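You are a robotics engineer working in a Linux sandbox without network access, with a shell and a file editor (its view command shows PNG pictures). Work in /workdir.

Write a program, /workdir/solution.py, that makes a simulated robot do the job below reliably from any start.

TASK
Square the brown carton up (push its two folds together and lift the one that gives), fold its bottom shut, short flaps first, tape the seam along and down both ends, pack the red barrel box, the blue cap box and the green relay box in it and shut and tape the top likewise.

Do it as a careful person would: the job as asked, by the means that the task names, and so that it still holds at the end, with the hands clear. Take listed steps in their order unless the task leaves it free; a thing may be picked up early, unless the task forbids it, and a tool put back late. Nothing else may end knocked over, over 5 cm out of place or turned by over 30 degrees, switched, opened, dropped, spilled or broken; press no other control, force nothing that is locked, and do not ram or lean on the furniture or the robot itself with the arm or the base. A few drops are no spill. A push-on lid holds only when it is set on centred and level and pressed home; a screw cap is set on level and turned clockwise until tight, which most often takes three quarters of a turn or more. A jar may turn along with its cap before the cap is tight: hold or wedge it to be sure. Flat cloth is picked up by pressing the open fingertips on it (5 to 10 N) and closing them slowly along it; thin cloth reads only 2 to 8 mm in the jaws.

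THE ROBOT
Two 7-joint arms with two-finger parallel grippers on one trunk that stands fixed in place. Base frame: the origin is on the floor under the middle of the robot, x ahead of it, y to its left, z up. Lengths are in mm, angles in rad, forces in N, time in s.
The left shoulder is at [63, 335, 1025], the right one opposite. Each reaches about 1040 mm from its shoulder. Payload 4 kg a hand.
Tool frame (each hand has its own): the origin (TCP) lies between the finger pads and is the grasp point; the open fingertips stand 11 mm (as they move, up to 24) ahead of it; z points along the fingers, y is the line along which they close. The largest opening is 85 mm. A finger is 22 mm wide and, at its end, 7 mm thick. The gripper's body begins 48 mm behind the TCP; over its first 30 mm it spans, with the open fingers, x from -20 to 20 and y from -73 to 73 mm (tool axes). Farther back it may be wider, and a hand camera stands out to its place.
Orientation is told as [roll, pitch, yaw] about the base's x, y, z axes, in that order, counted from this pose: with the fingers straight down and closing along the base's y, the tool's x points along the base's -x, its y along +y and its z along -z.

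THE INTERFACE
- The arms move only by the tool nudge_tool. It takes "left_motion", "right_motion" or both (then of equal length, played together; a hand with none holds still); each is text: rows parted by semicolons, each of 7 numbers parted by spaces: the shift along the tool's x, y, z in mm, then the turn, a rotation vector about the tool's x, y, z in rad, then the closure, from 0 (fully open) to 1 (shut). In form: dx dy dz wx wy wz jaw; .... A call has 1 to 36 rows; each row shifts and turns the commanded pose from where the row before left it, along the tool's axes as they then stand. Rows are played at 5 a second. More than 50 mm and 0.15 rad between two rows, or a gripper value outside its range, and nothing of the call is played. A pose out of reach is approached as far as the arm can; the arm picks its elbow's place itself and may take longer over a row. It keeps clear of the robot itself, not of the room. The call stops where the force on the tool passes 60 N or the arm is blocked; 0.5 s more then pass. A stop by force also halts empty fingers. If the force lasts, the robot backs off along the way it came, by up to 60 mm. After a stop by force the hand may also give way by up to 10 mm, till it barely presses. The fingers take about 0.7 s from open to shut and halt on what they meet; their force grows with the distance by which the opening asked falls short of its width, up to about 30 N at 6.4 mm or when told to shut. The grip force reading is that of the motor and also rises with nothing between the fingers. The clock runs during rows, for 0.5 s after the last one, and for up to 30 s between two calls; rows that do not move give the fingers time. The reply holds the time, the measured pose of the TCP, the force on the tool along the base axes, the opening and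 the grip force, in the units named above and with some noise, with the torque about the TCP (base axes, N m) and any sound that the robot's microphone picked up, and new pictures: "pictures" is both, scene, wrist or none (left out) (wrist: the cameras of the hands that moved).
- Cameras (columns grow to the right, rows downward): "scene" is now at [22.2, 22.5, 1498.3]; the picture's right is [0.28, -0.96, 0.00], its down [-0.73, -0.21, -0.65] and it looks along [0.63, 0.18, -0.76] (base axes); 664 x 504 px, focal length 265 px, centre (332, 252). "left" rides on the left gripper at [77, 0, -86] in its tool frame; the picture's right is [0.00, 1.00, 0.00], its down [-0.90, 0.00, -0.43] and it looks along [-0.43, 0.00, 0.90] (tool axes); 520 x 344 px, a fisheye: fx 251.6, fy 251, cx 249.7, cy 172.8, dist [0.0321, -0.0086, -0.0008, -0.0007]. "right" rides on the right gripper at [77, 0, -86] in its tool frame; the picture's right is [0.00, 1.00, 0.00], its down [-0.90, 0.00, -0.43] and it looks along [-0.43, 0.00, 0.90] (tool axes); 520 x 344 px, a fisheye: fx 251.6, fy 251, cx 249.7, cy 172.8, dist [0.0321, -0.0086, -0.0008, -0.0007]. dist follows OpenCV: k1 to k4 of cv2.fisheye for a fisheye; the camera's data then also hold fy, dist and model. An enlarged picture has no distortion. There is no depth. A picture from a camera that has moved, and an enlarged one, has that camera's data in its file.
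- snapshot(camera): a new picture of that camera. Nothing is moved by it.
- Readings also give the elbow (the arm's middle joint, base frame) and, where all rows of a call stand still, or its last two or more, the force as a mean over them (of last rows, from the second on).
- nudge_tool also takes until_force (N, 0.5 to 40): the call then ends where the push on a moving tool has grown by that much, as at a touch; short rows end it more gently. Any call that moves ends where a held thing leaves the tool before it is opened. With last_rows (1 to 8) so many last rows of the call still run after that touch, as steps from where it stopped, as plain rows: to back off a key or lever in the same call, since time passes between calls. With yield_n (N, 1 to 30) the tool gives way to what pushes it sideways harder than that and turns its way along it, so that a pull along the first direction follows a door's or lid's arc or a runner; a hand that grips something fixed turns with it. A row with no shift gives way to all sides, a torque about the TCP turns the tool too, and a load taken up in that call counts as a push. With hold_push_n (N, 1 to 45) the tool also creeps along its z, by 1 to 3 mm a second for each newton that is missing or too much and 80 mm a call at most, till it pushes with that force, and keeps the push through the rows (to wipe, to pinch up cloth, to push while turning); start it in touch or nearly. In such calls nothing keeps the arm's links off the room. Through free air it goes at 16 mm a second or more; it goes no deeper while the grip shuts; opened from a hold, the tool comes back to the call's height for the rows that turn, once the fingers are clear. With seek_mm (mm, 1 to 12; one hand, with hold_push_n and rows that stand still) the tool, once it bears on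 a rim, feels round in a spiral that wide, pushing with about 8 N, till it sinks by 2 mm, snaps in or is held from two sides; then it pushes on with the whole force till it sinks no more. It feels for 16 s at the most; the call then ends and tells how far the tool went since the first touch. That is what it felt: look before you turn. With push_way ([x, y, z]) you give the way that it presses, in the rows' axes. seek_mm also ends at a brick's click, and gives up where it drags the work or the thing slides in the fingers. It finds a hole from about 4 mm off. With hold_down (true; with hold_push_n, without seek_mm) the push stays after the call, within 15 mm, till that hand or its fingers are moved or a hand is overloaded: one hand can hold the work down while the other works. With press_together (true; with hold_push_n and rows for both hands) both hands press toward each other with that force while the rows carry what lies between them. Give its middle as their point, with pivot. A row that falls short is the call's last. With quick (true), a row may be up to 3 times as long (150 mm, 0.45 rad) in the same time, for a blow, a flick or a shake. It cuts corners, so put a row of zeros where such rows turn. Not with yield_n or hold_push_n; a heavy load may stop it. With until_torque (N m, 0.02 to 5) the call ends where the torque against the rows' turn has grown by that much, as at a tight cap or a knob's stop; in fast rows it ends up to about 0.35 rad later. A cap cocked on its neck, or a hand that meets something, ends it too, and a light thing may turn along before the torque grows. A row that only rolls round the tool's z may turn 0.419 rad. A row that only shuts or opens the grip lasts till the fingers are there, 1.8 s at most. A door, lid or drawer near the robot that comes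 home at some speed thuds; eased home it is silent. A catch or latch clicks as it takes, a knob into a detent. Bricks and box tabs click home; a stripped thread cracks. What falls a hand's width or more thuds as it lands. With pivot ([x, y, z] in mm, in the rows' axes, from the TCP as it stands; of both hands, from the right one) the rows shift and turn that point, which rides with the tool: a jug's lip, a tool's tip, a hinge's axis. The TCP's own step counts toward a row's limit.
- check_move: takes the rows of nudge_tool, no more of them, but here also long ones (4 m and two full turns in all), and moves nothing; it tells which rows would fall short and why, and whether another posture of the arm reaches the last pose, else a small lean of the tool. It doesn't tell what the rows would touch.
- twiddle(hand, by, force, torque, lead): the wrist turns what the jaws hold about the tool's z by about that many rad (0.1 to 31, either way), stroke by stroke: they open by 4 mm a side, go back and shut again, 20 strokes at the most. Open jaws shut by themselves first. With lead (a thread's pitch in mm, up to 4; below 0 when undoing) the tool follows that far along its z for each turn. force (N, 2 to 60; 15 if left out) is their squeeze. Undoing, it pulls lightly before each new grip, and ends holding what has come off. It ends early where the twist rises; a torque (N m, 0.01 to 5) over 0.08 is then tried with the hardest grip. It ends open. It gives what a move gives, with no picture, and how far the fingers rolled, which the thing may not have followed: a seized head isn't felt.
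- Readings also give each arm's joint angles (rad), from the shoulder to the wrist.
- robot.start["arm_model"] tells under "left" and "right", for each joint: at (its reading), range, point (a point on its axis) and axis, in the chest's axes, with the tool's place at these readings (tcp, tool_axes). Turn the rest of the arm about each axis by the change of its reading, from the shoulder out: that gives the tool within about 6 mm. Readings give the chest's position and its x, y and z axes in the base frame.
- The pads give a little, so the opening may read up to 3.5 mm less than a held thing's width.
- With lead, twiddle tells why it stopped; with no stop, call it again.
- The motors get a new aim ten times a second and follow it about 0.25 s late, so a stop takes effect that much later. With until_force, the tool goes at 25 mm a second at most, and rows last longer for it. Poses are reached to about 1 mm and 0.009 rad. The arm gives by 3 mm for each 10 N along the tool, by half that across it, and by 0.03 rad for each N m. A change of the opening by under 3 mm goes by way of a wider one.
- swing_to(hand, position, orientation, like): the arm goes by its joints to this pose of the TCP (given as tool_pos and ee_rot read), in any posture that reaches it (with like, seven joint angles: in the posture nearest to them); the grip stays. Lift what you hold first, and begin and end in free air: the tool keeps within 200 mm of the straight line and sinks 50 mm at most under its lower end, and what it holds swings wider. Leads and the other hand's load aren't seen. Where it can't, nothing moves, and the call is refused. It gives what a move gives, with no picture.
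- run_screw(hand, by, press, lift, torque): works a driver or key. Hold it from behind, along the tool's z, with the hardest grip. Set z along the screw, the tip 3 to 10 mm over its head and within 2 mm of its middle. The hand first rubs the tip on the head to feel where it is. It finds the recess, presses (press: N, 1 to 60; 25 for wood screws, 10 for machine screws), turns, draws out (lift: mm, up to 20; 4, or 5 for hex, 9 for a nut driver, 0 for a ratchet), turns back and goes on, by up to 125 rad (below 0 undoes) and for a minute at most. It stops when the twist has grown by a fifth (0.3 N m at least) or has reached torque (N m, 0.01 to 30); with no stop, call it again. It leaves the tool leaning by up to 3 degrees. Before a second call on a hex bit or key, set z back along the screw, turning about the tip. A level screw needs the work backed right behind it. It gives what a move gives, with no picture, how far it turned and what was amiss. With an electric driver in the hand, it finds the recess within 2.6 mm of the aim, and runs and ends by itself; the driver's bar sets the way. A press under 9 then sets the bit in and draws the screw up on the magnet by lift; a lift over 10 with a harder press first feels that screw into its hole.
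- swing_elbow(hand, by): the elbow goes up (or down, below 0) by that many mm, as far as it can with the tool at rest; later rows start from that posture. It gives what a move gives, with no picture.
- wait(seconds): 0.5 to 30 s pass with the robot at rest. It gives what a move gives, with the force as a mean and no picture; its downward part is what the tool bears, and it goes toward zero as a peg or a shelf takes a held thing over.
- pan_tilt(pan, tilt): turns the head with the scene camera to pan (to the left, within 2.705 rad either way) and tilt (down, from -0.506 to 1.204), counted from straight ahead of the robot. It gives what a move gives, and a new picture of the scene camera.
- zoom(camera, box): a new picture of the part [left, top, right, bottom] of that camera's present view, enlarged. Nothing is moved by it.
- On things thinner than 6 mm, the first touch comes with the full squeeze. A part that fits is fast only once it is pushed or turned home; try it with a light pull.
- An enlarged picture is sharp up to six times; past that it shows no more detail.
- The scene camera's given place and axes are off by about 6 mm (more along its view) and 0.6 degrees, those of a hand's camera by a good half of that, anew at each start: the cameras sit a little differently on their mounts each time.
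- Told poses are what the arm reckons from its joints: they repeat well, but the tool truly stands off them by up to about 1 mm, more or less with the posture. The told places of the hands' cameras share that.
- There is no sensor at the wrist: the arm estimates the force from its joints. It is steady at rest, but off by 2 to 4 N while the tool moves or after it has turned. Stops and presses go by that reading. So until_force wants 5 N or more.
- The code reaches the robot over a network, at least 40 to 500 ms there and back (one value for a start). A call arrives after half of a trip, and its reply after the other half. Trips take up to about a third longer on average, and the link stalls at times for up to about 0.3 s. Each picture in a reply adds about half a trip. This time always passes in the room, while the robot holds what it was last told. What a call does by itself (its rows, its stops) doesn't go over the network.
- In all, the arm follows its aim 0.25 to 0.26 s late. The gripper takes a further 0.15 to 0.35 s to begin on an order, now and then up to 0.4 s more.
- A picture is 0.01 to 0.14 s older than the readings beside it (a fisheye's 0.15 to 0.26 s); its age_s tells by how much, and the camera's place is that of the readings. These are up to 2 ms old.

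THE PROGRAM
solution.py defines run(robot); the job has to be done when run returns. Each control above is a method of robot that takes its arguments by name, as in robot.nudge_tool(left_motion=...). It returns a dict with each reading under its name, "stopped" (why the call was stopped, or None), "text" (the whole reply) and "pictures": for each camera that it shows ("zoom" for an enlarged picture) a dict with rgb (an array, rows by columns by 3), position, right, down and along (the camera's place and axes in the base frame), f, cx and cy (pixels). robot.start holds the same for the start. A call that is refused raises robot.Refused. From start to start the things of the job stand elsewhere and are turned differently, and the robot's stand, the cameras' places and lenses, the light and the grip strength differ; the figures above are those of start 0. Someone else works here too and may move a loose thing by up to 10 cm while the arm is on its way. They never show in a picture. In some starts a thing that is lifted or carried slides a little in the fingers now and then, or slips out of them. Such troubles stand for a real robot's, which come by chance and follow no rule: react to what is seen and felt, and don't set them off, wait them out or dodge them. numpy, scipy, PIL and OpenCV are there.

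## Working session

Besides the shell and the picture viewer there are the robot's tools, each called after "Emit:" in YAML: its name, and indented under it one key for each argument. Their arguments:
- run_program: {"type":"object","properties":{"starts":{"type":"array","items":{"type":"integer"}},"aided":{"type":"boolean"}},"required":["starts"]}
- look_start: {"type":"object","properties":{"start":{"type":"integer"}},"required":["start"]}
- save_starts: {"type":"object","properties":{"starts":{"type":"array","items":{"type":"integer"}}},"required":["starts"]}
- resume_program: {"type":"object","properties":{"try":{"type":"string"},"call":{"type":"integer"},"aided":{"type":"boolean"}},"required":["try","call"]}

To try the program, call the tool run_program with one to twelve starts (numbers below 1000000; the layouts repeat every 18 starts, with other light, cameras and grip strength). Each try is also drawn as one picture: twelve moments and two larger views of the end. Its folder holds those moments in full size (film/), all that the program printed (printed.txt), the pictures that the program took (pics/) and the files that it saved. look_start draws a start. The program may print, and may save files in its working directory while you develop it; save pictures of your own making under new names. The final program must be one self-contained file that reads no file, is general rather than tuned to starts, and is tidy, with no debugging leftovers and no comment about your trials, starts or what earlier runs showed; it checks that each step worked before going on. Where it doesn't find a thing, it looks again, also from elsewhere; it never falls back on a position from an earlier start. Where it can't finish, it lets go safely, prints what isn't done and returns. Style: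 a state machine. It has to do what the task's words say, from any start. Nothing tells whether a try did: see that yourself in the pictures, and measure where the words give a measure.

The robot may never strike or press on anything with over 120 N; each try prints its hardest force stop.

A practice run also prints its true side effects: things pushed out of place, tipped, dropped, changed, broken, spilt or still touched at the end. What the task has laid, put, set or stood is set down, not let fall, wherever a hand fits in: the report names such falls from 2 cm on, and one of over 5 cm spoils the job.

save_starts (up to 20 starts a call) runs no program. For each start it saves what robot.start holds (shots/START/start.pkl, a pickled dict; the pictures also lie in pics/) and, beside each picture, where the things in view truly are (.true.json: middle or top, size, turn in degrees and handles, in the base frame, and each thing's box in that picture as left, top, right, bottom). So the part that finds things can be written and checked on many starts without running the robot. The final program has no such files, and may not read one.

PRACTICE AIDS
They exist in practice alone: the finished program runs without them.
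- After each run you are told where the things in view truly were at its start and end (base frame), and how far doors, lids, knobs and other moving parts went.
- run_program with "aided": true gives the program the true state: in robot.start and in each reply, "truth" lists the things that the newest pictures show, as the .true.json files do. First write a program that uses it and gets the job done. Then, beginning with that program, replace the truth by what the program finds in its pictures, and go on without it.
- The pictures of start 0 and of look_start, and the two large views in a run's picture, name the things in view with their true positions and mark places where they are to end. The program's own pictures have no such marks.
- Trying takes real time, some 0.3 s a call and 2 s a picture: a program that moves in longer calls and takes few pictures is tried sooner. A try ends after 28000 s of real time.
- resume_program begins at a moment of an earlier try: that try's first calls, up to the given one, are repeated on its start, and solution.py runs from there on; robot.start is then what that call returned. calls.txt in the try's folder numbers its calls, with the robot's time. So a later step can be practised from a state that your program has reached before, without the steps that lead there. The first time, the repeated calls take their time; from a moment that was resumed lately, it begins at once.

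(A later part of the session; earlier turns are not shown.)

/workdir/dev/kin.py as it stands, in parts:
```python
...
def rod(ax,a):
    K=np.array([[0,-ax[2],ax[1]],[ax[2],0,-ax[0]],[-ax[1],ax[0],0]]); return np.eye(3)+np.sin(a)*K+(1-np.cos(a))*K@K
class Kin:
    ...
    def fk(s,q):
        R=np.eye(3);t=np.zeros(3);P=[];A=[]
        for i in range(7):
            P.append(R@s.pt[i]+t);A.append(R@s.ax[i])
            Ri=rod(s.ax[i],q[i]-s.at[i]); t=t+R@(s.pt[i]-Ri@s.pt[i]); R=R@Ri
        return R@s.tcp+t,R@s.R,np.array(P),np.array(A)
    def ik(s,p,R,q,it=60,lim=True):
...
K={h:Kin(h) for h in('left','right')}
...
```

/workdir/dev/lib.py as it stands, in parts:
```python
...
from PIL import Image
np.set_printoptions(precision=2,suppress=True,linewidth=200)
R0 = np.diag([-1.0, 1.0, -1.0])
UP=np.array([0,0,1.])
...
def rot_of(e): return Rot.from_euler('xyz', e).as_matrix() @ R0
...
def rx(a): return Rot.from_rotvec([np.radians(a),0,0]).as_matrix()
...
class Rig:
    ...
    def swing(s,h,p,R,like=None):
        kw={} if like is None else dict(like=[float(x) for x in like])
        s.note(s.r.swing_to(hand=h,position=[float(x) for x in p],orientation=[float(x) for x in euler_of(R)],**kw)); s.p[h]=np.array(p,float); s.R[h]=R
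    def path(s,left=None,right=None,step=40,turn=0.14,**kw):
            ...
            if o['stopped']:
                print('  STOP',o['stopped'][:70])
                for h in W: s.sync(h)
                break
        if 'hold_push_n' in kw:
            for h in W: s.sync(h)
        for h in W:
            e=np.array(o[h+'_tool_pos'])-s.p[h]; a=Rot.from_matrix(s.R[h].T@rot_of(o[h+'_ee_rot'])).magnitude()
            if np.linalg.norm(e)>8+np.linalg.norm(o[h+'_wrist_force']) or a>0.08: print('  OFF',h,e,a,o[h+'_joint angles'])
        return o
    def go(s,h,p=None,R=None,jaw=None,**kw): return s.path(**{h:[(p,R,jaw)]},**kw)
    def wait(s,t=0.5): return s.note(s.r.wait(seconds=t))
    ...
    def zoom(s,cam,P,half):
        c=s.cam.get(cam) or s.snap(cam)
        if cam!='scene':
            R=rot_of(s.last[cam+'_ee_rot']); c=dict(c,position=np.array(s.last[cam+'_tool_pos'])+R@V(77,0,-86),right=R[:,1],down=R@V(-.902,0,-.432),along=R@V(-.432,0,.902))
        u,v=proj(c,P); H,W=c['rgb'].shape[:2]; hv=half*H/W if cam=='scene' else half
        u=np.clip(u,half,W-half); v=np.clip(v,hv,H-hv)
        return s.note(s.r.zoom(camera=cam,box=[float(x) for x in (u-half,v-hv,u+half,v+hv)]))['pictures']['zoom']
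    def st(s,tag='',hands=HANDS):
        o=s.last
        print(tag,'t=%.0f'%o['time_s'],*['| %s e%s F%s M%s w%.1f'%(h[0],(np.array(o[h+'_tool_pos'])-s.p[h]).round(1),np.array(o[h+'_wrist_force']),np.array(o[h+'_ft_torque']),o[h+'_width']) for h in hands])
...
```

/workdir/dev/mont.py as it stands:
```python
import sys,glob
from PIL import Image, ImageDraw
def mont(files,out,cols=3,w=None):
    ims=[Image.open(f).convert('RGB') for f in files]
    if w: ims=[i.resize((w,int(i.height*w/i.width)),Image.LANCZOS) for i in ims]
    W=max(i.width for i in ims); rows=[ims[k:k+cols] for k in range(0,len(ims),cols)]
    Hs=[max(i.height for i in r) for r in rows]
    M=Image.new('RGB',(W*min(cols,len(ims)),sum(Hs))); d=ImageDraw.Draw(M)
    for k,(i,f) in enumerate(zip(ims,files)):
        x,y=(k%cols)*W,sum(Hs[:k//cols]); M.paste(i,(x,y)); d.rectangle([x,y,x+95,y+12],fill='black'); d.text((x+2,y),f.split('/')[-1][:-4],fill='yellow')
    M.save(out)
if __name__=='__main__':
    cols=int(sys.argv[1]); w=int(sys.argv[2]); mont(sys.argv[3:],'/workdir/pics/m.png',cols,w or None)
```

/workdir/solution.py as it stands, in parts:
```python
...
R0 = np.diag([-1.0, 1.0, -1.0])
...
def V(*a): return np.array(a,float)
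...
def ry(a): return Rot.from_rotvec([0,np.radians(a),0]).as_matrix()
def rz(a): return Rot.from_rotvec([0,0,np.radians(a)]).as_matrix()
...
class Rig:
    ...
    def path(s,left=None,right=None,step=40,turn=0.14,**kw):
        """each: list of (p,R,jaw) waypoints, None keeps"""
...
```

Emit:
run_program:
  starts: [2]
  aided: true

```text
start 2: the program ran to its end; ended at 66 s after 23 calls; force stops 0; side effects: w carton right is still touched; w carton left is still touched; picture: runs/008_start2/film.png
truly, at the start (base frame, mm): brown carton middle [609.0, 67.0, 742.0], turned -90.0 degrees; red barrel box middle [492.0, 369.0, 755.0], turned 170.0 degrees; brown carton inside top [566.0, 67.0, 818.0], turned -90.0 degrees; blue cap box middle [788.0, 323.0, 758.0], turned -32.0 degrees; green relay box middle [647.0, 330.0, 756.0], turned 145.0 degrees; brown carton back bottom flap middle [521.0, -83.0, 751.0], turned to 0.0 degrees (shut 90.0, open 0.0); brown carton back wall middle [607.0, -83.0, 751.0], turned to 178.0 degrees (shut 90.0, open 0.0); brown carton back top flap middle [694.0, -84.0, 751.0], turned to 0.0 degrees (shut 90.0, open 0.0); brown carton front bottom flap middle [522.0, 67.0, 742.0], turned to 0.0 degrees (shut 90.0, open 0.0); brown carton left bottom flap middle [526.0, 102.0, 748.0], turned to 0.0 degrees (shut 90.0, open 0.0); brown carton left wall middle [609.0, 102.0, 748.0], turned to 2.0 degrees (shut 90.0, open 0.0); brown carton front top flap middle [695.0, 66.0, 742.0], turned to 0.0 degrees (shut 90.0, open 0.0); brown carton left top flap middle [691.0, 101.0, 748.0], turned to 0.0 degrees (shut 90.0, open 0.0); red tape gun middle [609.0, -331.0, 769.0], turned 10.0 degrees; leaflet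 middle [919.0, 10.0, 873.0], turned -90.0 degrees
truly, at the end (base frame, mm): brown carton middle [608.0, 69.0, 742.0], turned -90.0 degrees; red barrel box middle [492.0, 369.0, 755.0], turned 170.0 degrees; brown carton inside top [566.0, 70.0, 819.0], turned -90.0 degrees; blue cap box middle [788.0, 323.0, 758.0], turned -32.0 degrees; green relay box middle [647.0, 330.0, 756.0], turned 145.0 degrees; brown carton left wall middle [608.0, 160.0, 816.0], turned to 73.1 degrees (shut 90.0, open 0.0); brown carton right wall middle [608.0, -64.0, 816.0], turned to 73.1 degrees (shut 90.0, open 0.0); brown carton left top flap middle [691.0, 160.0, 816.0], turned to 0.0 degrees (shut 90.0, open 0.0); brown carton left bottom flap middle [526.0, 160.0, 816.0], turned to 0.0 degrees (shut 90.0, open 0.0); brown carton right top flap middle [691.0, -64.0, 816.0], turned to -0.0 degrees (shut 90.0, open 0.0); brown carton right bottom flap middle [526.0, -64.0, 816.0], turned to -0.0 degrees (shut 90.0, open 0.0); brown carton back wall middle [608.0, 27.0, 890.0], turned to 106.9 degrees (shut 90.0, open 0.0); brown carton back top flap middle [695.0, 27.0, 890.0], turned to 0.0 degrees (shut 90.0, open 0.0); brown carton back bottom flap middle [522.0, 27.0, 890.0], turned to 0.0 degrees (shut 90.0, open 0.0); brown carton front top flap middle [695.0, 69.0, 743.0], turned to 0.7 degrees (shut 90.0, open 0.0); brown carton front bottom flap middle [522.0, 69.0, 742.0], turned to 0.1 degrees (shut 90.0, open 0.0)
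truly, parts that move: brown carton back bottom flap turns from 90 (shut) to 0 (open) degrees: 0 at the start, 0 to 0 on the way, 0 at the end; brown carton back wall turns from 90 (shut) to 0 (open) degrees: 178 at the start, 81.7 to 178 on the way, 106.9 at the end; brown carton back top flap turns from 90 (shut) to 0 (open) degrees: 0 at the start, 0 to 0 on the way, 0 at the end; brown carton front bottom flap turns from 90 (shut) to 0 (open) degrees: 0 at the start, 0 to 0.1 on the way, 0.1 at the end; brown carton left bottom flap turns from 90 (shut) to 0 (open) degrees: 0 at the start, 0 to 0 on the way, 0 at the end; brown carton left wall turns from 90 (shut) to 0 (open) degrees: 2 at the start, 2 to 98.3 on the way, 73.1 at the end; brown carton front top flap turns from 90 (shut) to 0 (open) degrees: 0 at the start, 0 to 0.7 on the way, 0.7 at the end; brown carton left top flap turns from 90 (shut) to 0 (open) degrees: 0 at the start, 0 to 0 on the way, 0 at the end
30 t=26 | l e[ 0.5  3.9 -0.4] F[1.4 4.5 2.4] M[-0.07  0.07 -0.28] w55.5 | r e[ 0.6 -4.9 -0.5] F[-2.7 -4.3  1.8] M[ 0.15 -0.55 -0.18] w55.2
 C[609.0, 67.0, 742.0] y-90 t0 Bb=0 Bt=0 BW=150.6 Fb=0 Ft=0 Lb=0 Lt=0 LW=29.5
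45 t=28 | l e[ 0.2  1.5 -0.7] F[1.9 2.4 1.4] M[-0.01 -0.06 -0.1 ] w55.2 | r e[ 0.7 -3.3 -0.2] F[-1.7 -3.2  2.8] M[ 0.23 -0.45 -0.32] w55.2
 C[608.0, 67.0, 743.0] y-90 t1 Bb=0 Bt=0 BW=136.7 Fb=0 Ft=0 Lb=0 Lt=0 LW=43.3
60 t=30 | l e[-0.3  2.3 -1.2] F[ 3.6  2.7 -0.9] M[-0.02  0.33 -0.29] w55.2 | r e[ 0.3 -2.2  0.3] F[-2.2 -3.3  2.3] M[ 0.29 -0.39 -0.14] w55.5
 C[608.0, 71.0, 742.0] y-90 t0 Bb=0 Bt=0 BW=122.4 Fb=0 Ft=0 Lb=0 Lt=0 LW=57.6
75 t=32 | l e[ 0.1 -0.1 -0.8] F[2.6 0.6 0.3] M[-0.03  0.22 -0.47] w55.2 | r e[ 0.   0.  -0.9] F[-1.3  0.3  0.7] M[ 0.05 -0.5  -0.3 ] w55.2
 C[608.0, 69.0, 745.0] y-90 t2 Bb=0 Bt=0 BW=104.2 Fb=0 Ft=0 Lb=0 Lt=0 LW=75.8
90 t=34 | l e[ 0.   0.2 -0.3] F[2.7 1.7 0.8] M[-0.04  0.17 -0.48] w55.2 | r e[ 0.1 -0.9 -0.7] F[-1.1 -0.9  2. ] M[ 0.26 -0.42 -0.14] w55.2
 C[608.0, 70.0, 748.0] y-90 t3 Bb=0 Bt=0 BW=88.7 Fb=0 Ft=0.1 Lb=0 Lt=0 LW=91.3
 C[608.0, 70.0, 748.0] y-90 t3 Bb=0 Bt=0 BW=88.7 Fb=0 Ft=0.1 Lb=0 Lt=0 LW=91.3 Rb=-0
90 t=36 | l e[ 0.1  0.3 -0.2] F[2.7 1.7 0.5] M[-0.1   0.25 -0.49] w55.2 | r e[ 0.  -0.8 -0.5] F[-0.4 -0.2  1.1] M[ 0.21 -0.31 -0.16] w55.2
 C[608.0, 70.0, 748.0] y-90 t3 Bb=0 Bt=0 BW=88.7 Fb=0 Ft=0.1 Lb=0 Lt=0 LW=91.3 Rb=-0
released C[608.0, 69.0, 748.0] y-90 t1 Bb=0 Bt=0 BW=118.3 Fb=0 Ft=0.1 Lb=0 Lt=0 LW=61.7 Rb=-0
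5s C[608.0, 69.0, 748.0] y-90 t1 Bb=0 Bt=0 BW=118.3 Fb=0 Ft=0.1 Lb=0 Lt=0 LW=61.7 Rb=-0
96 t=46 | l e[ 0.1  0.3 -0.3] F[3.2 2.  0.6] M[ 0.    0.16 -0.41] w55.2 | r e[ 0.1 -0.4 -0.5] F[-1.8 -0.7  0.9] M[ 0.29 -0.43 -0.15] w55.2
 C[608.0, 68.0, 748.0] y-90 t2 Bb=0 Bt=0 BW=81.8 Fb=0 Ft=0.2 Lb=0 Lt=0 LW=98.2 Rb=-0
released C[608.0, 68.0, 745.0] y-90 t1 Bb=0 Bt=0 BW=111.4 Fb=0 Ft=0.3 Lb=0 Lt=0 LW=68.6 Rb=-0
5s C[609.0, 70.0, 742.0] y-90 t0 Bb=0 Bt=0 BW=113.3 Fb=0.1 Ft=0.7 Lb=0 Lt=0 LW=66.7 Rb=-0
102 t=57 | l e[ 1.4  6.2 -0.4] F[ 3.9 10.3 -1.4] M[-1.09  0.29 -0.42] w55.5 | r e[ 1.2 -7.1 -1.2] F[-3.  -7.5  1.2] M[-0.26 -0.57 -0.15] w55.2
 C[610.0, 71.0, 743.0] y-90 t1 Bb=0 Bt=0 BW=81.7 Fb=0.1 Ft=0.7 Lb=0 Lt=0 LW=98.3 Rb=-0
released C[608.0, 69.0, 742.0] y-90 t0 Bb=0 Bt=0 BW=106.9 Fb=0.1 Ft=0.7 Lb=0 Lt=0 LW=73.1 Rb=-0
5s C[608.0, 69.0, 742.0] y-90 t0 Bb=0 Bt=0 BW=106.9 Fb=0.1 Ft=0.7 Lb=0 Lt=0 LW=73.1 Rb=-0
 C[608.0, 69.0, 742.0] y-90 t0 Bb=0 Bt=0 BW=106.9 Fb=0.1 Ft=0.7 Lb=0 Lt=0 LW=73.1 Rb=-0 RW=73.1
```

```bash
cd /workdir; head -4 $(ls -d runs/*|tail -1)/printed.txt
```

```text
 t=20 | l e[ 1.1 18.5  0.6] F[-0.4 21.4  6.5] M[ 0.16  0.2  -0.64] w56.1 | r e[  1.2 -19.8   1.4] F[ -3.5 -23.    5.8] M[ 0.04 -0.4   0.09] w55.2
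6 t=21 | l e[ 1.1 18.3 -0.4] F[ 0.9 21.5  4.9] M[ 0.16  0.23 -0.59] w56.1 | r e[  1.5 -19.5  -1. ] F[ -2.4 -20.4   1.7] M[-0.35 -0.32  0.2 ] w55.2
 C[609.0, 67.0, 742.0] y-90 t0 Bb=0 Bt=0 BW=174.1 Fb=0 Ft=0 Lb=0 Lt=0 LW=5.9
12 t=23 | l e[ 1.  14.3 -0.5] F[ 2.1 16.8  3.6] M[ 0.03  0.26 -0.58] w56.1 | r e[  1.1 -15.3   0. ] F[ -2.1 -17.6   2.2] M[-0.01 -0.41  0.04] w55.2
```

```bash
cd /workdir
cat > dev/t1.py <<'EOF'
import sys; sys.path.insert(0,'/workdir/dev')
from kin import *; from lib import *
k=K['right']
def follow(q,poses):
    p,R=k.fk(q)[:2]
    for p1,R1 in poses:
        rv=Rot.from_matrix(R.T@R1).as_rotvec()
        for t in np.linspace(0,1,20): q,n=k.ik(p+(p1-p)*t,R@Rot.from_rotvec(rv*t).as_matrix(),q,lim=False)
        p,R=p1,R1; print(q,round(n,3),k.fk(q)[2][3],k.fk(q)[2][5])
for yaw in (180,0):
  for tilt in (0,30):
    H=ry(-tilt)@rz(yaw)@R0; hp=V(-48-141.5,-17+50.5,4)
    G0=rz(10); r0=V(559,-381,769)+G0@V(141.5,-50.5,0)
    q,n=k.ik(r0+G0@hp,G0@H,[0,0.8,0,1.5,0,0.8,0 if yaw else 2.8]); print(yaw,tilt,q)
    Gv=np.column_stack([[0,0,-1],[1,0,0],[0,-1,0]])
    follow(q,[(r0+G0@hp+V(0,0,250),G0@H)]+[(r+G@hp,G@H) for r,G in [(V(680,-30,790),ry(30)@Gv),(V(560,-30,850),Gv),(V(440,-30,790),ry(-50)@Gv)]])
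EOF
python3 dev/t1.py
```

```text
180 0 [-0.21  0.73 -0.06  1.8   0.07  0.62  0.29]
[-0.22  0.39 -0.08  1.45  0.03  1.31  0.31] 0.0 [ 213.3  -370.52 1414.63] [ 514.68 -406.32 1332.5 ]
[-0.04  1.69  1.01 -0.07 -2.59  1.54 -2.01] 0.055 [ 476.65 -353.37  969.38] [ 789.37 -342.53  938.65]
[-0.6   1.73  1.25 -1.51 -2.63  0.77 -2.01] 0.0 [ 396.48 -572.35  951.85] [ 593.51 -343.5  1039.34]
[-0.9   1.81  1.72 -2.41 -1.86  0.09 -1.71] 0.0 [ 303.06 -657.07  918.52] [ 316.51 -343.51  937.32]
180 30 [-0.58  0.72 -0.34  2.28  0.15 -0.29  0.39]
[-1.15  0.21 -0.96  1.95 -0.07  0.59  0.47] 0.0 [  85.43 -407.19 1437.78] [ 362.26 -433.19 1291.  ]
[ 0.03  1.54 -2.37  0.08  1.13  1.75 -2.16] 0.439 [ 480.89 -333.28 1040.36] [ 793.13 -311.55 1070.2 ]
[-0.29  1.73 -2.44  1.41  1.38  1.47 -2.68] 0.0 [ 454.39 -464.9   964.05] [ 593.59 -302.07 1194.19]
[-0.19  1.92 -2.13  2.87  2.38  1.69 -3.3 ] 0.0 [ 447.64 -419.93  886.84] [ 197.87 -302.02 1037.04]
0 0 [-0.45  0.78 -0.43  1.79  0.49  0.68  3.05]
[-0.56  0.45 -0.61  1.44  0.26  1.33  3.25] 0.0 [ 209.77 -432.24 1404.62] [ 514.69 -406.18 1332.5 ]
[-0.03  1.8  -2.75  0.26  1.18  1.48  1.03] 0.05 [ 469.95 -358.57  932.26] [ 783.86 -342.22  939.03]
[-0.26  2.12 -2.66  1.52  1.32  1.25  0.69] 0.0 [ 404.06 -438.14  807.17] [ 593.71 -343.5  1039.4 ]
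[-0.42  2.69 -2.55  2.43  1.61  1.3   1.18] 0.0 [ 223.39 -422.41  647.76] [ 316.58 -343.5   937.48]
0 30 [-0.4   0.69 -0.1   2.28  0.59 -0.35  3.05]
[-1.39  0.39 -1.38  1.94  0.41  0.63  3.16] 0.0 [  78.41 -485.29 1415.67] [ 362.3  -433.05 1291.04]
[-0.56  2.32 -2.6   2.36  1.1   1.33 -0.3 ] 0.317 [ 313.04 -508.81  739.45] [ 344.42 -400.03 1032.77]
[-0.27  1.74 -2.48  1.41  1.41  1.5   0.46] 0.0 [ 455.99 -457.02  957.82] [ 593.73 -302.07 1194.19]
[-0.17  1.94 -2.17  2.87  2.36  1.72 -0.14] 0.0 [ 446.7  -412.32  879.63] [ 197.96 -302.02 1037.15]
```

```bash
cd /workdir; cat >> dev/kin.py <<'EOF'
def family(h,p,R,angles=range(-90,91,15)):
    """postures by elbow swivel (0 = elbow up, + = outward), both wrist branches"""
    k=K[h]; S0=np.array([60,335*(1 if h=='left' else -1),1025.]); W=p-R[:,2]*309.5; d=np.linalg.norm(W-S0); u=(W-S0)/d
    out=[]
    if not 243<d<733: return out
    a=(421**2-314.3**2+d*d)/(2*d); r=np.sqrt(421**2-a*a); up=np.array([0,0,1.])-u*u[2]; up/=np.linalg.norm(up); side=np.cross(up,u)*(1 if h=='left' else -1)
    sg=-1 if h=='left' else 1
    for an in angles:
        E=S0+a*u+r*(np.cos(np.radians(an))*up+np.sin(np.radians(an))*side); e=(E-S0)/421
        q=np.zeros(7); az=np.arctan2(e[1],e[0]); q[0]=sg*az; q[1]=np.arccos(e[2])
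        M=rod([0,0,1],az)@rod([0,1,0],q[1]); f=M.T@(W-E)/314.3; a3=np.arctan2(f[1],f[0]); q[2]=-sg*a3; q[3]=np.arccos(np.clip(f[2],-1,1))
        M=M@rod([0,0,1],a3)@rod([0,1,0],q[3]); N=M.T@R@np.diag([-1,-1,1.])
        a5,a6,a7=Rot.from_matrix(N).as_euler('ZYZ')
        for b in (0,1):
            w=lambda x:(x+np.pi)%(2*np.pi)-np.pi
            qq=q.copy(); qq[4:]=[-sg*w(a5+b*np.pi),a6*(1-2*b),-sg*w(a7+b*np.pi)]
            out.append((an,b,qq,E,np.min(np.minimum(qq-k.rng[:,0],k.rng[:,1]-qq))))
    return out
EOF
cat > dev/t1.py <<'EOF'
import sys; sys.path.insert(0,'/workdir/dev')
from kin import *; from lib import *
H=ry(20)@R0; hp=V(-52-141.5,-17+50.5,4)
G0=rz(10); r0=V(609,-331,769)+G0@V(141.5,-50.5,0)
Gv=np.column_stack([[0,0,-1],[1,0,0],[0,-1,0]])
for r,G in [(r0,G0),(V(680,-30,790),ry(10)@Gv),(V(560,-30,850),Gv),(V(440,-30,790),ry(-50)@Gv)]:
    print(r)
    for an,b,q,E,m in family('right',r+G@hp,G@H,range(-30,91,30)):
        if b==0: print(an,b,q,E,round(m,2))
EOF
python3 dev/t1.py
```

```text
[ 757.12 -356.16  769.  ]
-30 0 [ 0.27  1.07  0.6   1.22 -0.43  1.33 -2.65] [ 416.28 -234.59 1225.56] 0.41
0 0 [-0.01  1.    0.    1.22  0.06  1.27 -2.99] [ 413.95 -336.98 1252.94] 0.06
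30 0 [-0.29  1.07 -0.6   1.22  0.55  1.37  2.96] [ 415.13 -439.39 1225.56] 0.1
60 0 [-0.46  1.27 -1.13  1.22  0.97  1.61  2.71] [ 419.51 -514.38 1150.75] 0.34
90 0 [-0.51  1.51 -1.6   1.22  1.34  1.92  2.57] [ 425.92 -541.85 1048.56] 0.12
[680. -30. 790.]
-30 0 [ 0.17  1.52  0.51  0.75 -2.4   1.9   1.91] [ 474.35 -263.26 1045.27] 0.14
0 0 [ 0.02  1.48 -0.    0.75 -1.89  1.72  2.03] [ 479.29 -328.62 1062.35] 0.32
30 0 [-0.14  1.52 -0.51  0.75 -1.41  1.5   2.05] [ 476.34 -394.1  1045.27] 0.54
60 0 [-0.26  1.63 -1.01  0.75 -0.92  1.3   1.96] [ 466.28 -442.15  998.61] 0.57
90 0 [-0.31  1.79 -1.5   0.75 -0.38  1.17  1.78] [ 451.81 -459.91  934.87] 0.41
[560. -30. 850.]
-30 0 [ 0.34  1.2   0.56  1.51 -2.18  2.24  2.42] [ 430.18 -205.8  1178.35] -0.19
0 0 [ 0.02  1.11 -0.    1.51 -1.77  1.86  2.6 ] [ 437.79 -327.8  1210.65] 0.18
30 0 [-0.3   1.2  -0.56  1.51 -1.43  1.46  2.61] [ 434.83 -450.01 1178.35] 0.45
60 0 [-0.51  1.42 -1.05  1.51 -1.05  1.07  2.47] [ 422.09 -539.67 1090.12] 0.58
90 0 [-0.61  1.7  -1.48  1.51 -0.5   0.79  2.11] [ 402.99 -572.76  969.6 ] 0.5
[440. -30. 790.]
-30 0 [ 0.42  1.28  0.49  2.13 -1.37  2.24 -1.93] [ 429.18 -171.38 1144.08] -0.2
0 0 [ 0.03  1.19  0.    2.13 -1.29  1.75 -2.06] [ 450.77 -323.12 1181.2 ] 0.3
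30 0 [-0.36  1.28 -0.49  2.13 -1.15  1.27 -2.23] [ 438.43 -475.89 1144.08] 0.4
60 0 [-0.65  1.53 -0.91  2.13 -0.86  0.84 -2.54] [ 395.47 -588.75 1042.67] 0.4
90 0 [-0.83  1.86 -1.25  2.13 -0.19  0.57  3.06] [ 333.38 -631.48  904.15] -0.0
```

```bash
cd /workdir
python3 - <<'EOF'
s=open('/workdir/dev/lib.py').read()
s=s.replace("np.set_printoptions","import builtins\n_log=open('log.txt','w')\ndef print(*a): builtins.print(*a,file=_log,flush=True)\nnp.set_printoptions",1)
open('/workdir/dev/lib.py','w').write(s)
EOF
cat > dev/e1.py <<'EOF'
def run(robot):
    g=Rig(robot); T=g.T
    c=V(*T['brown carton']['centre']); c[2]=740; A=rz(T['brown carton']['yaw']+90)
    P=lambda x,y,z: c+A@V(x,y,z)
    H=rz(180)@R0; hp=V(-46-141.5,-17+50.5,4)
    G0=rz(10); r0=V(609,-331,769)+G0@V(141.5,-50.5,0)
    Gv=np.column_stack([[0,0,-1],[1,0,0],[0,-1,0]])
    RL=rx(-45)@rz(-90)@R0
    RL=rx(-60)@rz(90)@R0
    g.swing('left',P(0,80,220),rx(-10)@rz(-90)@R0,[0.3,0.6,0,1.5,0,1.0,-1.9])
    g.swing('right',r0+G0@hp+200*UP,G0@H,[0,0.6,0,1.5,0,1.0,0])
    g.path([(P(0,90,45),None,0.35),(P(0,90,20),)],[(r0+G0@hp+30*UP,None,0.4),(r0+G0@hp,)])
    g.wait(1); g.st()
    g.go('right',jaw=1,pictures='both'); g.wait(1); g.st()
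    def gt(tag):
        t=T['red tape gun']; R=rot_of(g.last['right_ee_rot']); p=V(*g.last['right_tool_pos'])
        g.st(tag,['right']); print('    gun',R.T@(V(*t['centre'])-p),R.T@(V(*t['handles'][0])-p),t['tilt'],t['time'])
    gt('grasp')
    g.go('right',g.p['right']+20*UP,step=4); g.wait(1); gt('lift')
    g.wait(5); gt('wait')
    g.go('right',g.p['right']+230*UP,step=20); gt('up')
    r=P(90,-140,60)
    g.go('right',r+Gv@hp,Gv@H,step=30,pictures='both'); gt('vertical'); print(g.last['text']); print([t['name'] for t in g.last['truth']])
    for z in (30,24,20,16):
        r=P(90,-140,z); g.go('right',r+Gv@hp,step=5); gt(z)
    g.zoom('left',r,60)
    for x in (80,60,30,0,-40):
        r=P(x,-140,16); g.go('right',r+Gv@hp,step=8); gt(x)
    g.zoom('left',r+V(40,0,0),110)
    for a in (20,35,42,48,54,60):
        G=ry(a)@Gv; g.go('right',r+G@hp,G@H,step=10); gt(a)
        if a>35: g.zoom('left',r,50)
    g.go('right',g.p['right']+V(-20,0,50),step=10,pictures='both'); gt('away'); g.zoom('left',r+V(40,0,0),110); g.zoom('scene',r,80)
    print([t for t in g.last['truth'] if 'tape' in t['name']])
EOF
cat dev/lib.py dev/e1.py > solution.py
```

```text
(no output)
```

Emit:
run_program:
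  starts: [2]
  aided: true

```text
start 2: the program ran to its end; ended at 60 s after 35 calls; force stops 0; side effects: w carton left is still touched; w gun is still touched; picture: runs/009_start2/film.png
truly, at the start (base frame, mm): brown carton middle [609.0, 67.0, 742.0], turned -90.0 degrees; red barrel box middle [492.0, 369.0, 755.0], turned 170.0 degrees; brown carton inside top [566.0, 67.0, 818.0], turned -90.0 degrees; blue cap box middle [788.0, 323.0, 758.0], turned -32.0 degrees; green relay box middle [647.0, 330.0, 756.0], turned 145.0 degrees; brown carton back bottom flap middle [521.0, -83.0, 751.0], turned to 0.0 degrees (shut 90.0, open 0.0); brown carton back wall middle [607.0, -83.0, 751.0], turned to 178.0 degrees (shut 90.0, open 0.0); brown carton back top flap middle [694.0, -84.0, 751.0], turned to 0.0 degrees (shut 90.0, open 0.0); brown carton front bottom flap middle [522.0, 67.0, 742.0], turned to 0.0 degrees (shut 90.0, open 0.0); brown carton left bottom flap middle [526.0, 102.0, 748.0], turned to 0.0 degrees (shut 90.0, open 0.0); brown carton left wall middle [609.0, 102.0, 748.0], turned to 2.0 degrees (shut 90.0, open 0.0); brown carton front top flap middle [695.0, 66.0, 742.0], turned to 0.0 degrees (shut 90.0, open 0.0); brown carton left top flap middle [691.0, 101.0, 748.0], turned to 0.0 degrees (shut 90.0, open 0.0); red tape gun middle [609.0, -331.0, 769.0], turned 10.0 degrees; leaflet middle [919.0, 10.0, 873.0], turned -90.0 degrees
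truly, at the end (base frame, mm): brown carton middle [609.0, 66.0, 742.0], turned -91.0 degrees; red barrel box middle [492.0, 369.0, 755.0], turned 170.0 degrees; brown carton inside top [567.0, 67.0, 818.0], turned -91.0 degrees; blue cap box middle [788.0, 323.0, 758.0], turned -32.0 degrees; green relay box middle [647.0, 330.0, 756.0], turned 145.0 degrees; brown carton left wall middle [610.0, 101.0, 748.0], turned to 2.0 degrees (shut 90.0, open 0.0); red tape gun middle [633.0, -287.0, 899.0], turned -56.0 degrees; brown carton left top flap middle [692.0, 100.0, 748.0], turned to 0.0 degrees (shut 90.0, open 0.0); brown carton left bottom flap middle [527.0, 102.0, 748.0], turned to 0.0 degrees (shut 90.0, open 0.0); brown carton front top flap middle [696.0, 65.0, 742.0], turned to 0.1 degrees (shut 90.0, open 0.0); brown carton front bottom flap middle [523.0, 67.0, 742.0], turned to 0.1 degrees (shut 90.0, open 0.0); brown carton back wall middle [608.0, -84.0, 751.0], turned to 178.0 degrees (shut 90.0, open 0.0); brown carton back top flap middle [694.0, -85.0, 751.0], turned to 0.0 degrees (shut 90.0, open 0.0); brown carton back bottom flap middle [521.0, -83.0, 751.0], turned to 0.0 degrees (shut 90.0, open 0.0); brown carton right bottom flap middle [525.0, -118.0, 744.0], turned to -0.0 degrees (shut 90.0, open 0.0); leaflet middle [919.0, 10.0, 873.0], turned -90.0 degrees
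truly, parts that move: brown carton back bottom flap turns from 90 (shut) to 0 (open) degrees: 0 at the start, 0 to 0 on the way, 0 at the end; brown carton back wall turns from 90 (shut) to 0 (open) degrees: 178 at the start, 178 to 178 on the way, 178 at the end; brown carton back top flap turns from 90 (shut) to 0 (open) degrees: 0 at the start, 0 to 0 on the way, 0 at the end; brown carton front bottom flap turns from 90 (shut) to 0 (open) degrees: 0 at the start, 0 to 0.1 on the way, 0.1 at the end; brown carton left bottom flap turns from 90 (shut) to 0 (open) degrees: 0 at the start, 0 to 0 on the way, 0 at the end; brown carton left wall turns from 90 (shut) to 0 (open) degrees: 2 at the start, 2 to 2 on the way, 2 at the end; brown carton front top flap turns from 90 (shut) to 0 (open) degrees: 0 at the start, 0 to 0.1 on the way, 0.1 at the end; brown carton left top flap turns from 90 (shut) to 0 (open) degrees: 0 at the start, 0 to 0 on the way, 0 at the end
```

```bash
cd /workdir; D=$(ls -d runs/*|tail -1); grep -v "^left\|^chest" $D/log.txt; python3 dev/mont.py 4 390 $D/pics/*zoom.png
```

```text
 t=14 | l e[1.1 0.2 8.1] F[-0.9  3.  16.4] M[-0.15  0.36 -0.04] w57.4 | r e[-0.4  0.4 -0.1] F[-3.5  0.7  1.6] M[ 0.22 -0.75 -0.35] w51.1
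 t=18 | l e[1.2 0.1 8.1] F[-0.7  2.8 16.2] M[-0.11  0.41 -0.11] w57.4 | r e[-0.8  0.2 -0.1] F[-3.7  0.3  1. ] M[ 0.33 -0.48 -0.36] w22.0
grasp t=18 | r e[-0.8  0.2 -0.1] F[-3.7  0.3  1. ] M[ 0.33 -0.48 -0.36] w22.0
    gun [ 46.7  -16.65   3.87] [-46.68   0.39   3.9 ] 0 18.4
lift t=22 | r e[-0.3  0.4  0.1] F[-3.2  1.  -3.5] M[ 0.08 -0.31 -0.31] w22.0
    gun [ 48.32 -17.15   9.13] [-45.06  -0.13  -1.9 ] 6 21.9
wait t=28 | r e[-0.2  0.4  0.1] F[-3.3  1.2 -2.9] M[ 0.03 -0.35 -0.31] w22.0
    gun [ 48.21 -17.17   9.18] [-44.17   0.02  -1.94] 6 27.6
up t=31 | r e[-0.3 -0.1  0.4] F[-3.5  1.2 -3.3] M[ 0.05 -0.28 -0.37] w22.0
    gun [ 49.48 -17.43  30.29] [-25.82  -0.33 -25.52] 36 30.8
  ! ['right hand out of reach, approached as far as the arm can: row 8 (row 8: joint 6 at its end (1 is at the shoulder); short by 11.0 mm and 0.07 rad)']
  OFF right [ -90.8 -147.1   17.9] 1.1671953558306132 [-0.218, 1.232, -0.878, 0.29, 0.047, 2.046, -0.752]
vertical t=34 | r e[ -90.8 -147.1   17.9] F[-3.2 -0.8 -3.9] M[ 0.33 -0.38 -0.5 ] w22.0
    gun [ 47.73 -17.99  31.48] [-25.43   0.12 -25.97] 80 34.0
time_s: 34.0
right_tool_pos: [641.7, -224.1, 1005.4]
right_ee_rot: [-0.495, -0.66, 2.823]
right_wrist_force: [-3.2, -0.8, -3.9]
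right_ft_torque: [0.33, -0.38, -0.5]
right_width: 22.0
right_finger_force: 23.6
right_joint angles: [-0.218, 1.232, -0.878, 0.29, 0.047, 2.046, -0.752]
right_elbow: [443.9, -423.0, 1169.0]
right hand out of reach, approached as far as the arm can: row 8 (row 8: joint 6 at its end (1 is at the shoulder); short by 11.0 mm and 0.07 rad)
right joints allow a turn about the tool's z of: [2.269, -3.84]
head pan, tilt: [0.209, 0.878]
['brown carton', 'red barrel box', 'brown carton inside', 'blue cap box', 'green relay box', 'brown carton left wall', 'red tape gun', 'brown carton left top flap', 'brown carton left bottom flap', 'brown carton front top flap', 'brown carton front bottom flap', 'brown carton back wall', 'brown carton back top flap', 'brown carton back bottom flap', 'brown carton right wall', 'brown carton right bottom flap']
  ! ['right hand out of reach, approached as far as the arm can: row 2 (row 2: joint 6 at its end (1 is at the shoulder); short by 5.0 mm and 0.0 rad)']
  OFF right [ -87.8 -148.6   43.8] 1.1651095794887116 [-0.208, 1.248, -0.873, 0.255, 0.051, 2.063, -0.744]
30 t=35 | r e[ -87.8 -148.6   43.8] F[-3.5  1.8 -4.1] M[ 0.01 -0.43 -0.42] w22.0
    gun [ 47.7  -16.74  32.09] [-25.66  -0.29 -25.68] 80 35.4
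  OFF right [ -84.8 -150.1   45.9] 1.162689091052418 [-0.209, 1.251, -0.871, 0.257, 0.052, 2.053, -0.742]
24 t=37 | r e[ -84.8 -150.1   45.9] F[-3.8  0.7 -3.7] M[ 0.09 -0.32 -0.51] w22.0
    gun [ 48.34 -16.92  31.91] [-26.04   0.64 -25.75] 80 36.7
  ! ['right hand out of reach, approached as far as the arm can: row 1 (row 1: joint 6 at its end (1 is at the shoulder); short by 5.0 mm and 0.0 rad)']
  OFF right [ -84.8 -150.2   50.2] 1.163588765789765 [-0.211, 1.251, -0.871, 0.257, 0.052, 2.051, -0.742]
20 t=38 | r e[ -84.8 -150.2   50.2] F[-3.6  0.4 -3.6] M[ 0.1  -0.31 -0.51] w22.0
    gun [ 47.83 -17.22  31.6 ] [-25.83   0.66 -25.53] 80 37.6
  OFF right [ -83.  -150.4   50.9] 1.1673346498159838 [-0.211, 1.253, -0.867, 0.258, 0.054, 2.044, -0.737]
16 t=39 | r e[ -83.  -150.4   50.9] F[-4.   0.2 -4.3] M[ 0.14 -0.39 -0.62] w22.0
    gun [ 47.62 -17.53  31.67] [-25.79   0.25 -25.81] 80 38.7
  OFF right [ -76.7 -157.9   47.8] 1.1652418710671322 [-0.241, 1.241, -0.867, 0.316, 0.052, 2.018, -0.726]
80 t=41 | r e[ -76.7 -157.9   47.8] F[-5.9  0.2 -4.1] M[ 0.24 -0.53 -0.79] w22.0
    gun [ 47.24 -17.78  31.95] [-26.25   0.01 -25.42] 80 41.1
  OFF right [ -67.9 -172.9   41.5] 1.1652418710671322 [-0.312, 1.208, -0.871, 0.454, 0.047, 1.95, -0.703]
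60 t=42 | r e[ -67.9 -172.9   41.5] F[-5.   1.1 -4.6] M[ 0.09 -0.36 -0.53] w22.0
    gun [ 48.08 -16.89  31.74] [-26.03   0.52 -26.32] 80 42.4
  OFF right [ -54.7 -194.9   29.7] 1.166742190260155 [-0.398, 1.175, -0.871, 0.609, 0.047, 1.876, -0.665]
30 t=44 | r e[ -54.7 -194.9   29.7] F[-4.1  1.  -2.8] M[ 0.02 -0.42 -0.59] w22.0
    gun [ 47.4  -17.04  31.34] [-26.27  -0.05 -25.53] 80 44.0
  OFF right [ -40.8 -217.6   18.4] 1.166742190260155 [-0.471, 1.154, -0.869, 0.719, 0.051, 1.829, -0.625]
0 t=46 | r e[ -40.8 -217.6   18.4] F[-4.6  1.3 -4.8] M[ 0.16 -0.23 -0.56] w22.0
    gun [ 47.72 -17.34  32.23] [-26.3    0.   -25.96] 80 45.5
  OFF right [ -23.2 -247.4    3.1] 1.1655587475564084 [-0.567, 1.143, -0.895, 0.838, 0.084, 1.778, -0.585]
-40 t=47 | r e[ -23.2 -247.4    3.1] F[-3.5  0.7 -4.1] M[ 0.09 -0.3  -0.5 ] w22.0
    gun [ 47.87 -17.52  31.8 ] [-25.51   0.17 -25.75] 80 47.2
  OFF right [ -33.81 -207.     35.07] 1.1640136449204663 [-0.365, 1.225, -0.794, 0.497, 0.012, 1.93, -0.96]
20 t=50 | r e[ -33.8 -207.    35.1] F[-4.1 -0.6 -1.6] M[ 0.21 -0.69 -0.64] w22.0
    gun [ 47.73 -17.45  31.52] [-25.44  -0.1  -26.34] 83 49.7
  ! ['right hand out of reach, approached as far as the arm can: row 3 (row 3: joint 6 at its end (1 is at the shoulder); short by 6.0 mm and 0.035 rad)']
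  OFF right [ -52.19 -196.3    62.52] 1.2474159623591101 [-0.274, 1.299, -0.761, 0.278, -0.002, 2.033, -1.1]
35 t=51 | r e[ -52.2 -196.3   62.5] F[-4.6 -1.2 -4.8] M[ 0.38 -0.43 -0.58] w22.0
    gun [ 47.53 -17.39  31.57] [-25.62   0.19 -25.55] 84 51.1
  ! ['right hand out of reach, approached as far as the arm can: row 1 (row 1: joint 6 at its end (1 is at the shoulder); short by 5.0 mm and 0.017 rad)']
  OFF right [ -64.46 -194.1    79.58] 1.319972266685344 [-0.265, 1.304, -0.757, 0.257, -0.003, 2.037, -1.122]
42 t=52 | r e[ -64.5 -194.1   79.6] F[-3.4  0.7 -2.9] M[ 0.02 -0.46 -0.41] w22.0
    gun [ 47.74 -16.59  31.86] [-25.73   0.75 -26.01] 84 52.2
  ! ['right hand out of reach, approached as far as the arm can: row 1 (row 1: joint 6 at its end (1 is at the shoulder); short by 7.0 mm and 0.035 rad)']
  OFF right [ -74.16 -192.2    95.13] 1.3806103001719552 [-0.257, 1.311, -0.754, 0.237, -0.005, 2.044, -1.145]
48 t=54 | r e[ -74.2 -192.2   95.1] F[-3.8  0.6 -4.4] M[ 0.07 -0.44 -0.55] w22.0
    gun [ 47.51 -17.96  32.03] [-25.69  -0.35 -25.66] 84 53.5
  ! ['right hand out of reach, approached as far as the arm can: row 1 (row 1: joint 6 at its end (1 is at the shoulder); short by 7.0 mm and 0.035 rad)']
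  OFF right [ -82.08 -189.8   111.89] 1.4472750367408564 [-0.255, 1.306, -0.75, 0.25, -0.007, 2.03, -1.166]
54 t=56 | r e[ -82.1 -189.8  111.9] F[-3.8 -0.2 -3.4] M[ 0.22 -0.47 -0.53] w22.0
    gun [ 47.81 -17.48  31.88] [-26.08   0.86 -26.29] 84 55.5
  ! ['right hand out of reach, approached as far as the arm can: row 1 (row 1: joint 6 at its end (1 is at the shoulder); short by 6.0 mm and 0.035 rad)']
  OFF right [ -86.43 -188.6   129.96] 1.5133026678444716 [-0.241, 1.319, -0.745, 0.208, -0.007, 2.047, -1.19]
60 t=57 | r e[ -86.4 -188.6  130. ] F[-3.9  0.3 -0.7] M[ 0.13 -0.42 -0.64] w22.0
    gun [ 47.6  -17.51  31.39] [-25.7    0.45 -25.64] 83 57.1
  OFF right [-116.73 -208.7    84.26] 1.5125432202014872 [-0.459, 1.166, -0.88, 0.714, 0.061, 1.796, -1.196]
away t=59 | r e[-116.7 -208.7   84.3] F[-2.2  0.6 -4.3] M[ 0.23 -0.2  -0.37] w22.0
    gun [ 47.59 -16.87  31.82] [-25.5    0.09 -25.42] 83 59.4
[{'name': 'red tape gun', 'centre': [633.0, -287.0, 899.0], 'size': [307.0, 125.0, 58.0], 'yaw': -56.0, 'tilt': 83, 'foot_top_z': [742.0, 1055.0], 'handles': [[611.0, -286.0, 991.0]]}]
```

View /workdir/pics/m.png

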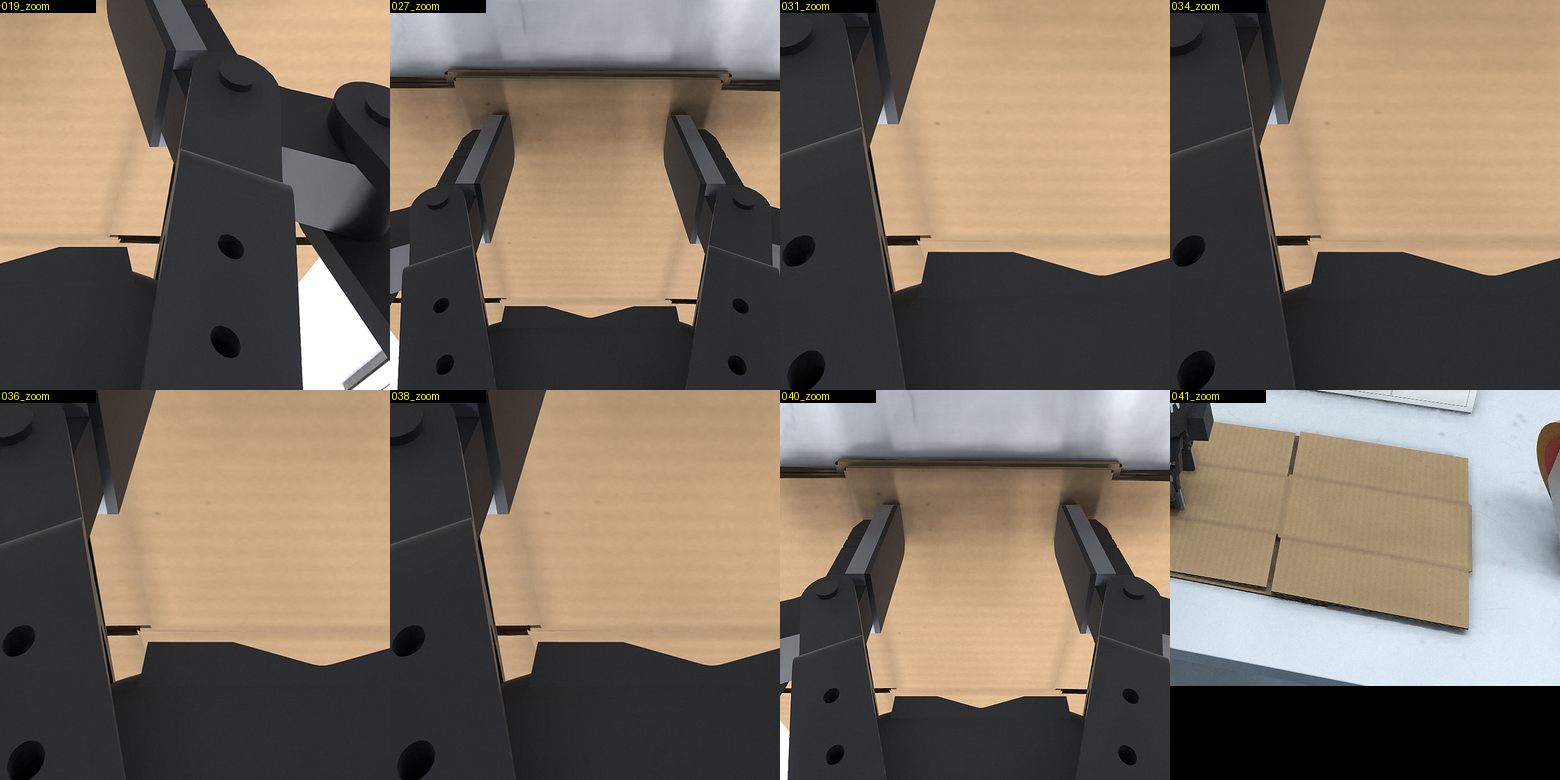

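```bash
cd /workdir
sed -i "s/print('  OFF',h,e,a,o\[h+'_joint angles'\])/print('  OFF',h,e,a,o[h+'_joint angles']); raise RuntimeError('off')/" dev/lib.py
cat > dev/e1.py <<'EOF'
def run(robot):
    g=Rig(robot); T=g.T
    c=V(609,67,740); A=np.eye(3)
    P=lambda x,y,z: c+A@V(x,y,z)
    H=rz(180)@R0; hp=V(-46-141.5,-17+50.5,4)
    G0=rz(10); r0=V(609,-331,769)+G0@V(141.5,-50.5,0)
    Gv=np.column_stack([[0,0,-1],[1,0,0],[0,-1,0]])
    def gt(tag):
        t=T['red tape gun']; R=rot_of(g.last['right_ee_rot']); p=V(*g.last['right_tool_pos'])
        g.st(str(tag)+' gun %s %s'%((R.T@(V(*t['centre'])-p)).round(0),(R.T@(V(*t['handles'][0])-p)).round(0)),['right'])
    rv=Rot.from_matrix(Gv@G0.T).as_rotvec(); W=[]
    for t in np.linspace(0,1,21)[1:]:
        G=Rot.from_rotvec(rv*t).as_matrix()@G0; cz=G[2,2]
        r=r0+(V(600,-270,0)-r0)*t; r[2]=739+27*cz+12*np.sqrt(1-cz*cz)+max(0,t-0.7)*150
        W.append((r+G@hp,G@H))
    g.path(right=W[:10],step=12); gt('half'); g.path(right=W[10:],step=12); gt('up'); print(g.last['right_joint angles'])
    r=P(40,-110,60)
    g.go('right',r+Gv@hp,Gv@H,step=30,pictures='scene'); gt('vertical')
    for z in (30,24,20,16):
        r=P(40,-110,z); g.go('right',r+Gv@hp,step=5); gt(z)
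    g.zoom('scene',r,55)
    for x in (30,10,-20,-50,-80):
        r=P(x,-110,16); g.go('right',r+Gv@hp,step=8); gt(x)
    g.zoom('scene',r+V(40,0,0),55)
    for a in (20,35,42,48,54,60):
        G=ry(a)@Gv; g.go('right',r+G@hp,G@H,step=10); gt(a)
        if a>35: g.zoom('scene',r,55)
    g.go('right',g.p['right']+V(-40,0,50),step=10,pictures='both'); gt('away'); g.zoom('scene',r,55)
    print([t for t in g.last['truth'] if 'tape' in t['name']])
EOF
cat dev/lib.py dev/e1.py > solution.py
```

```text
(no output)
```

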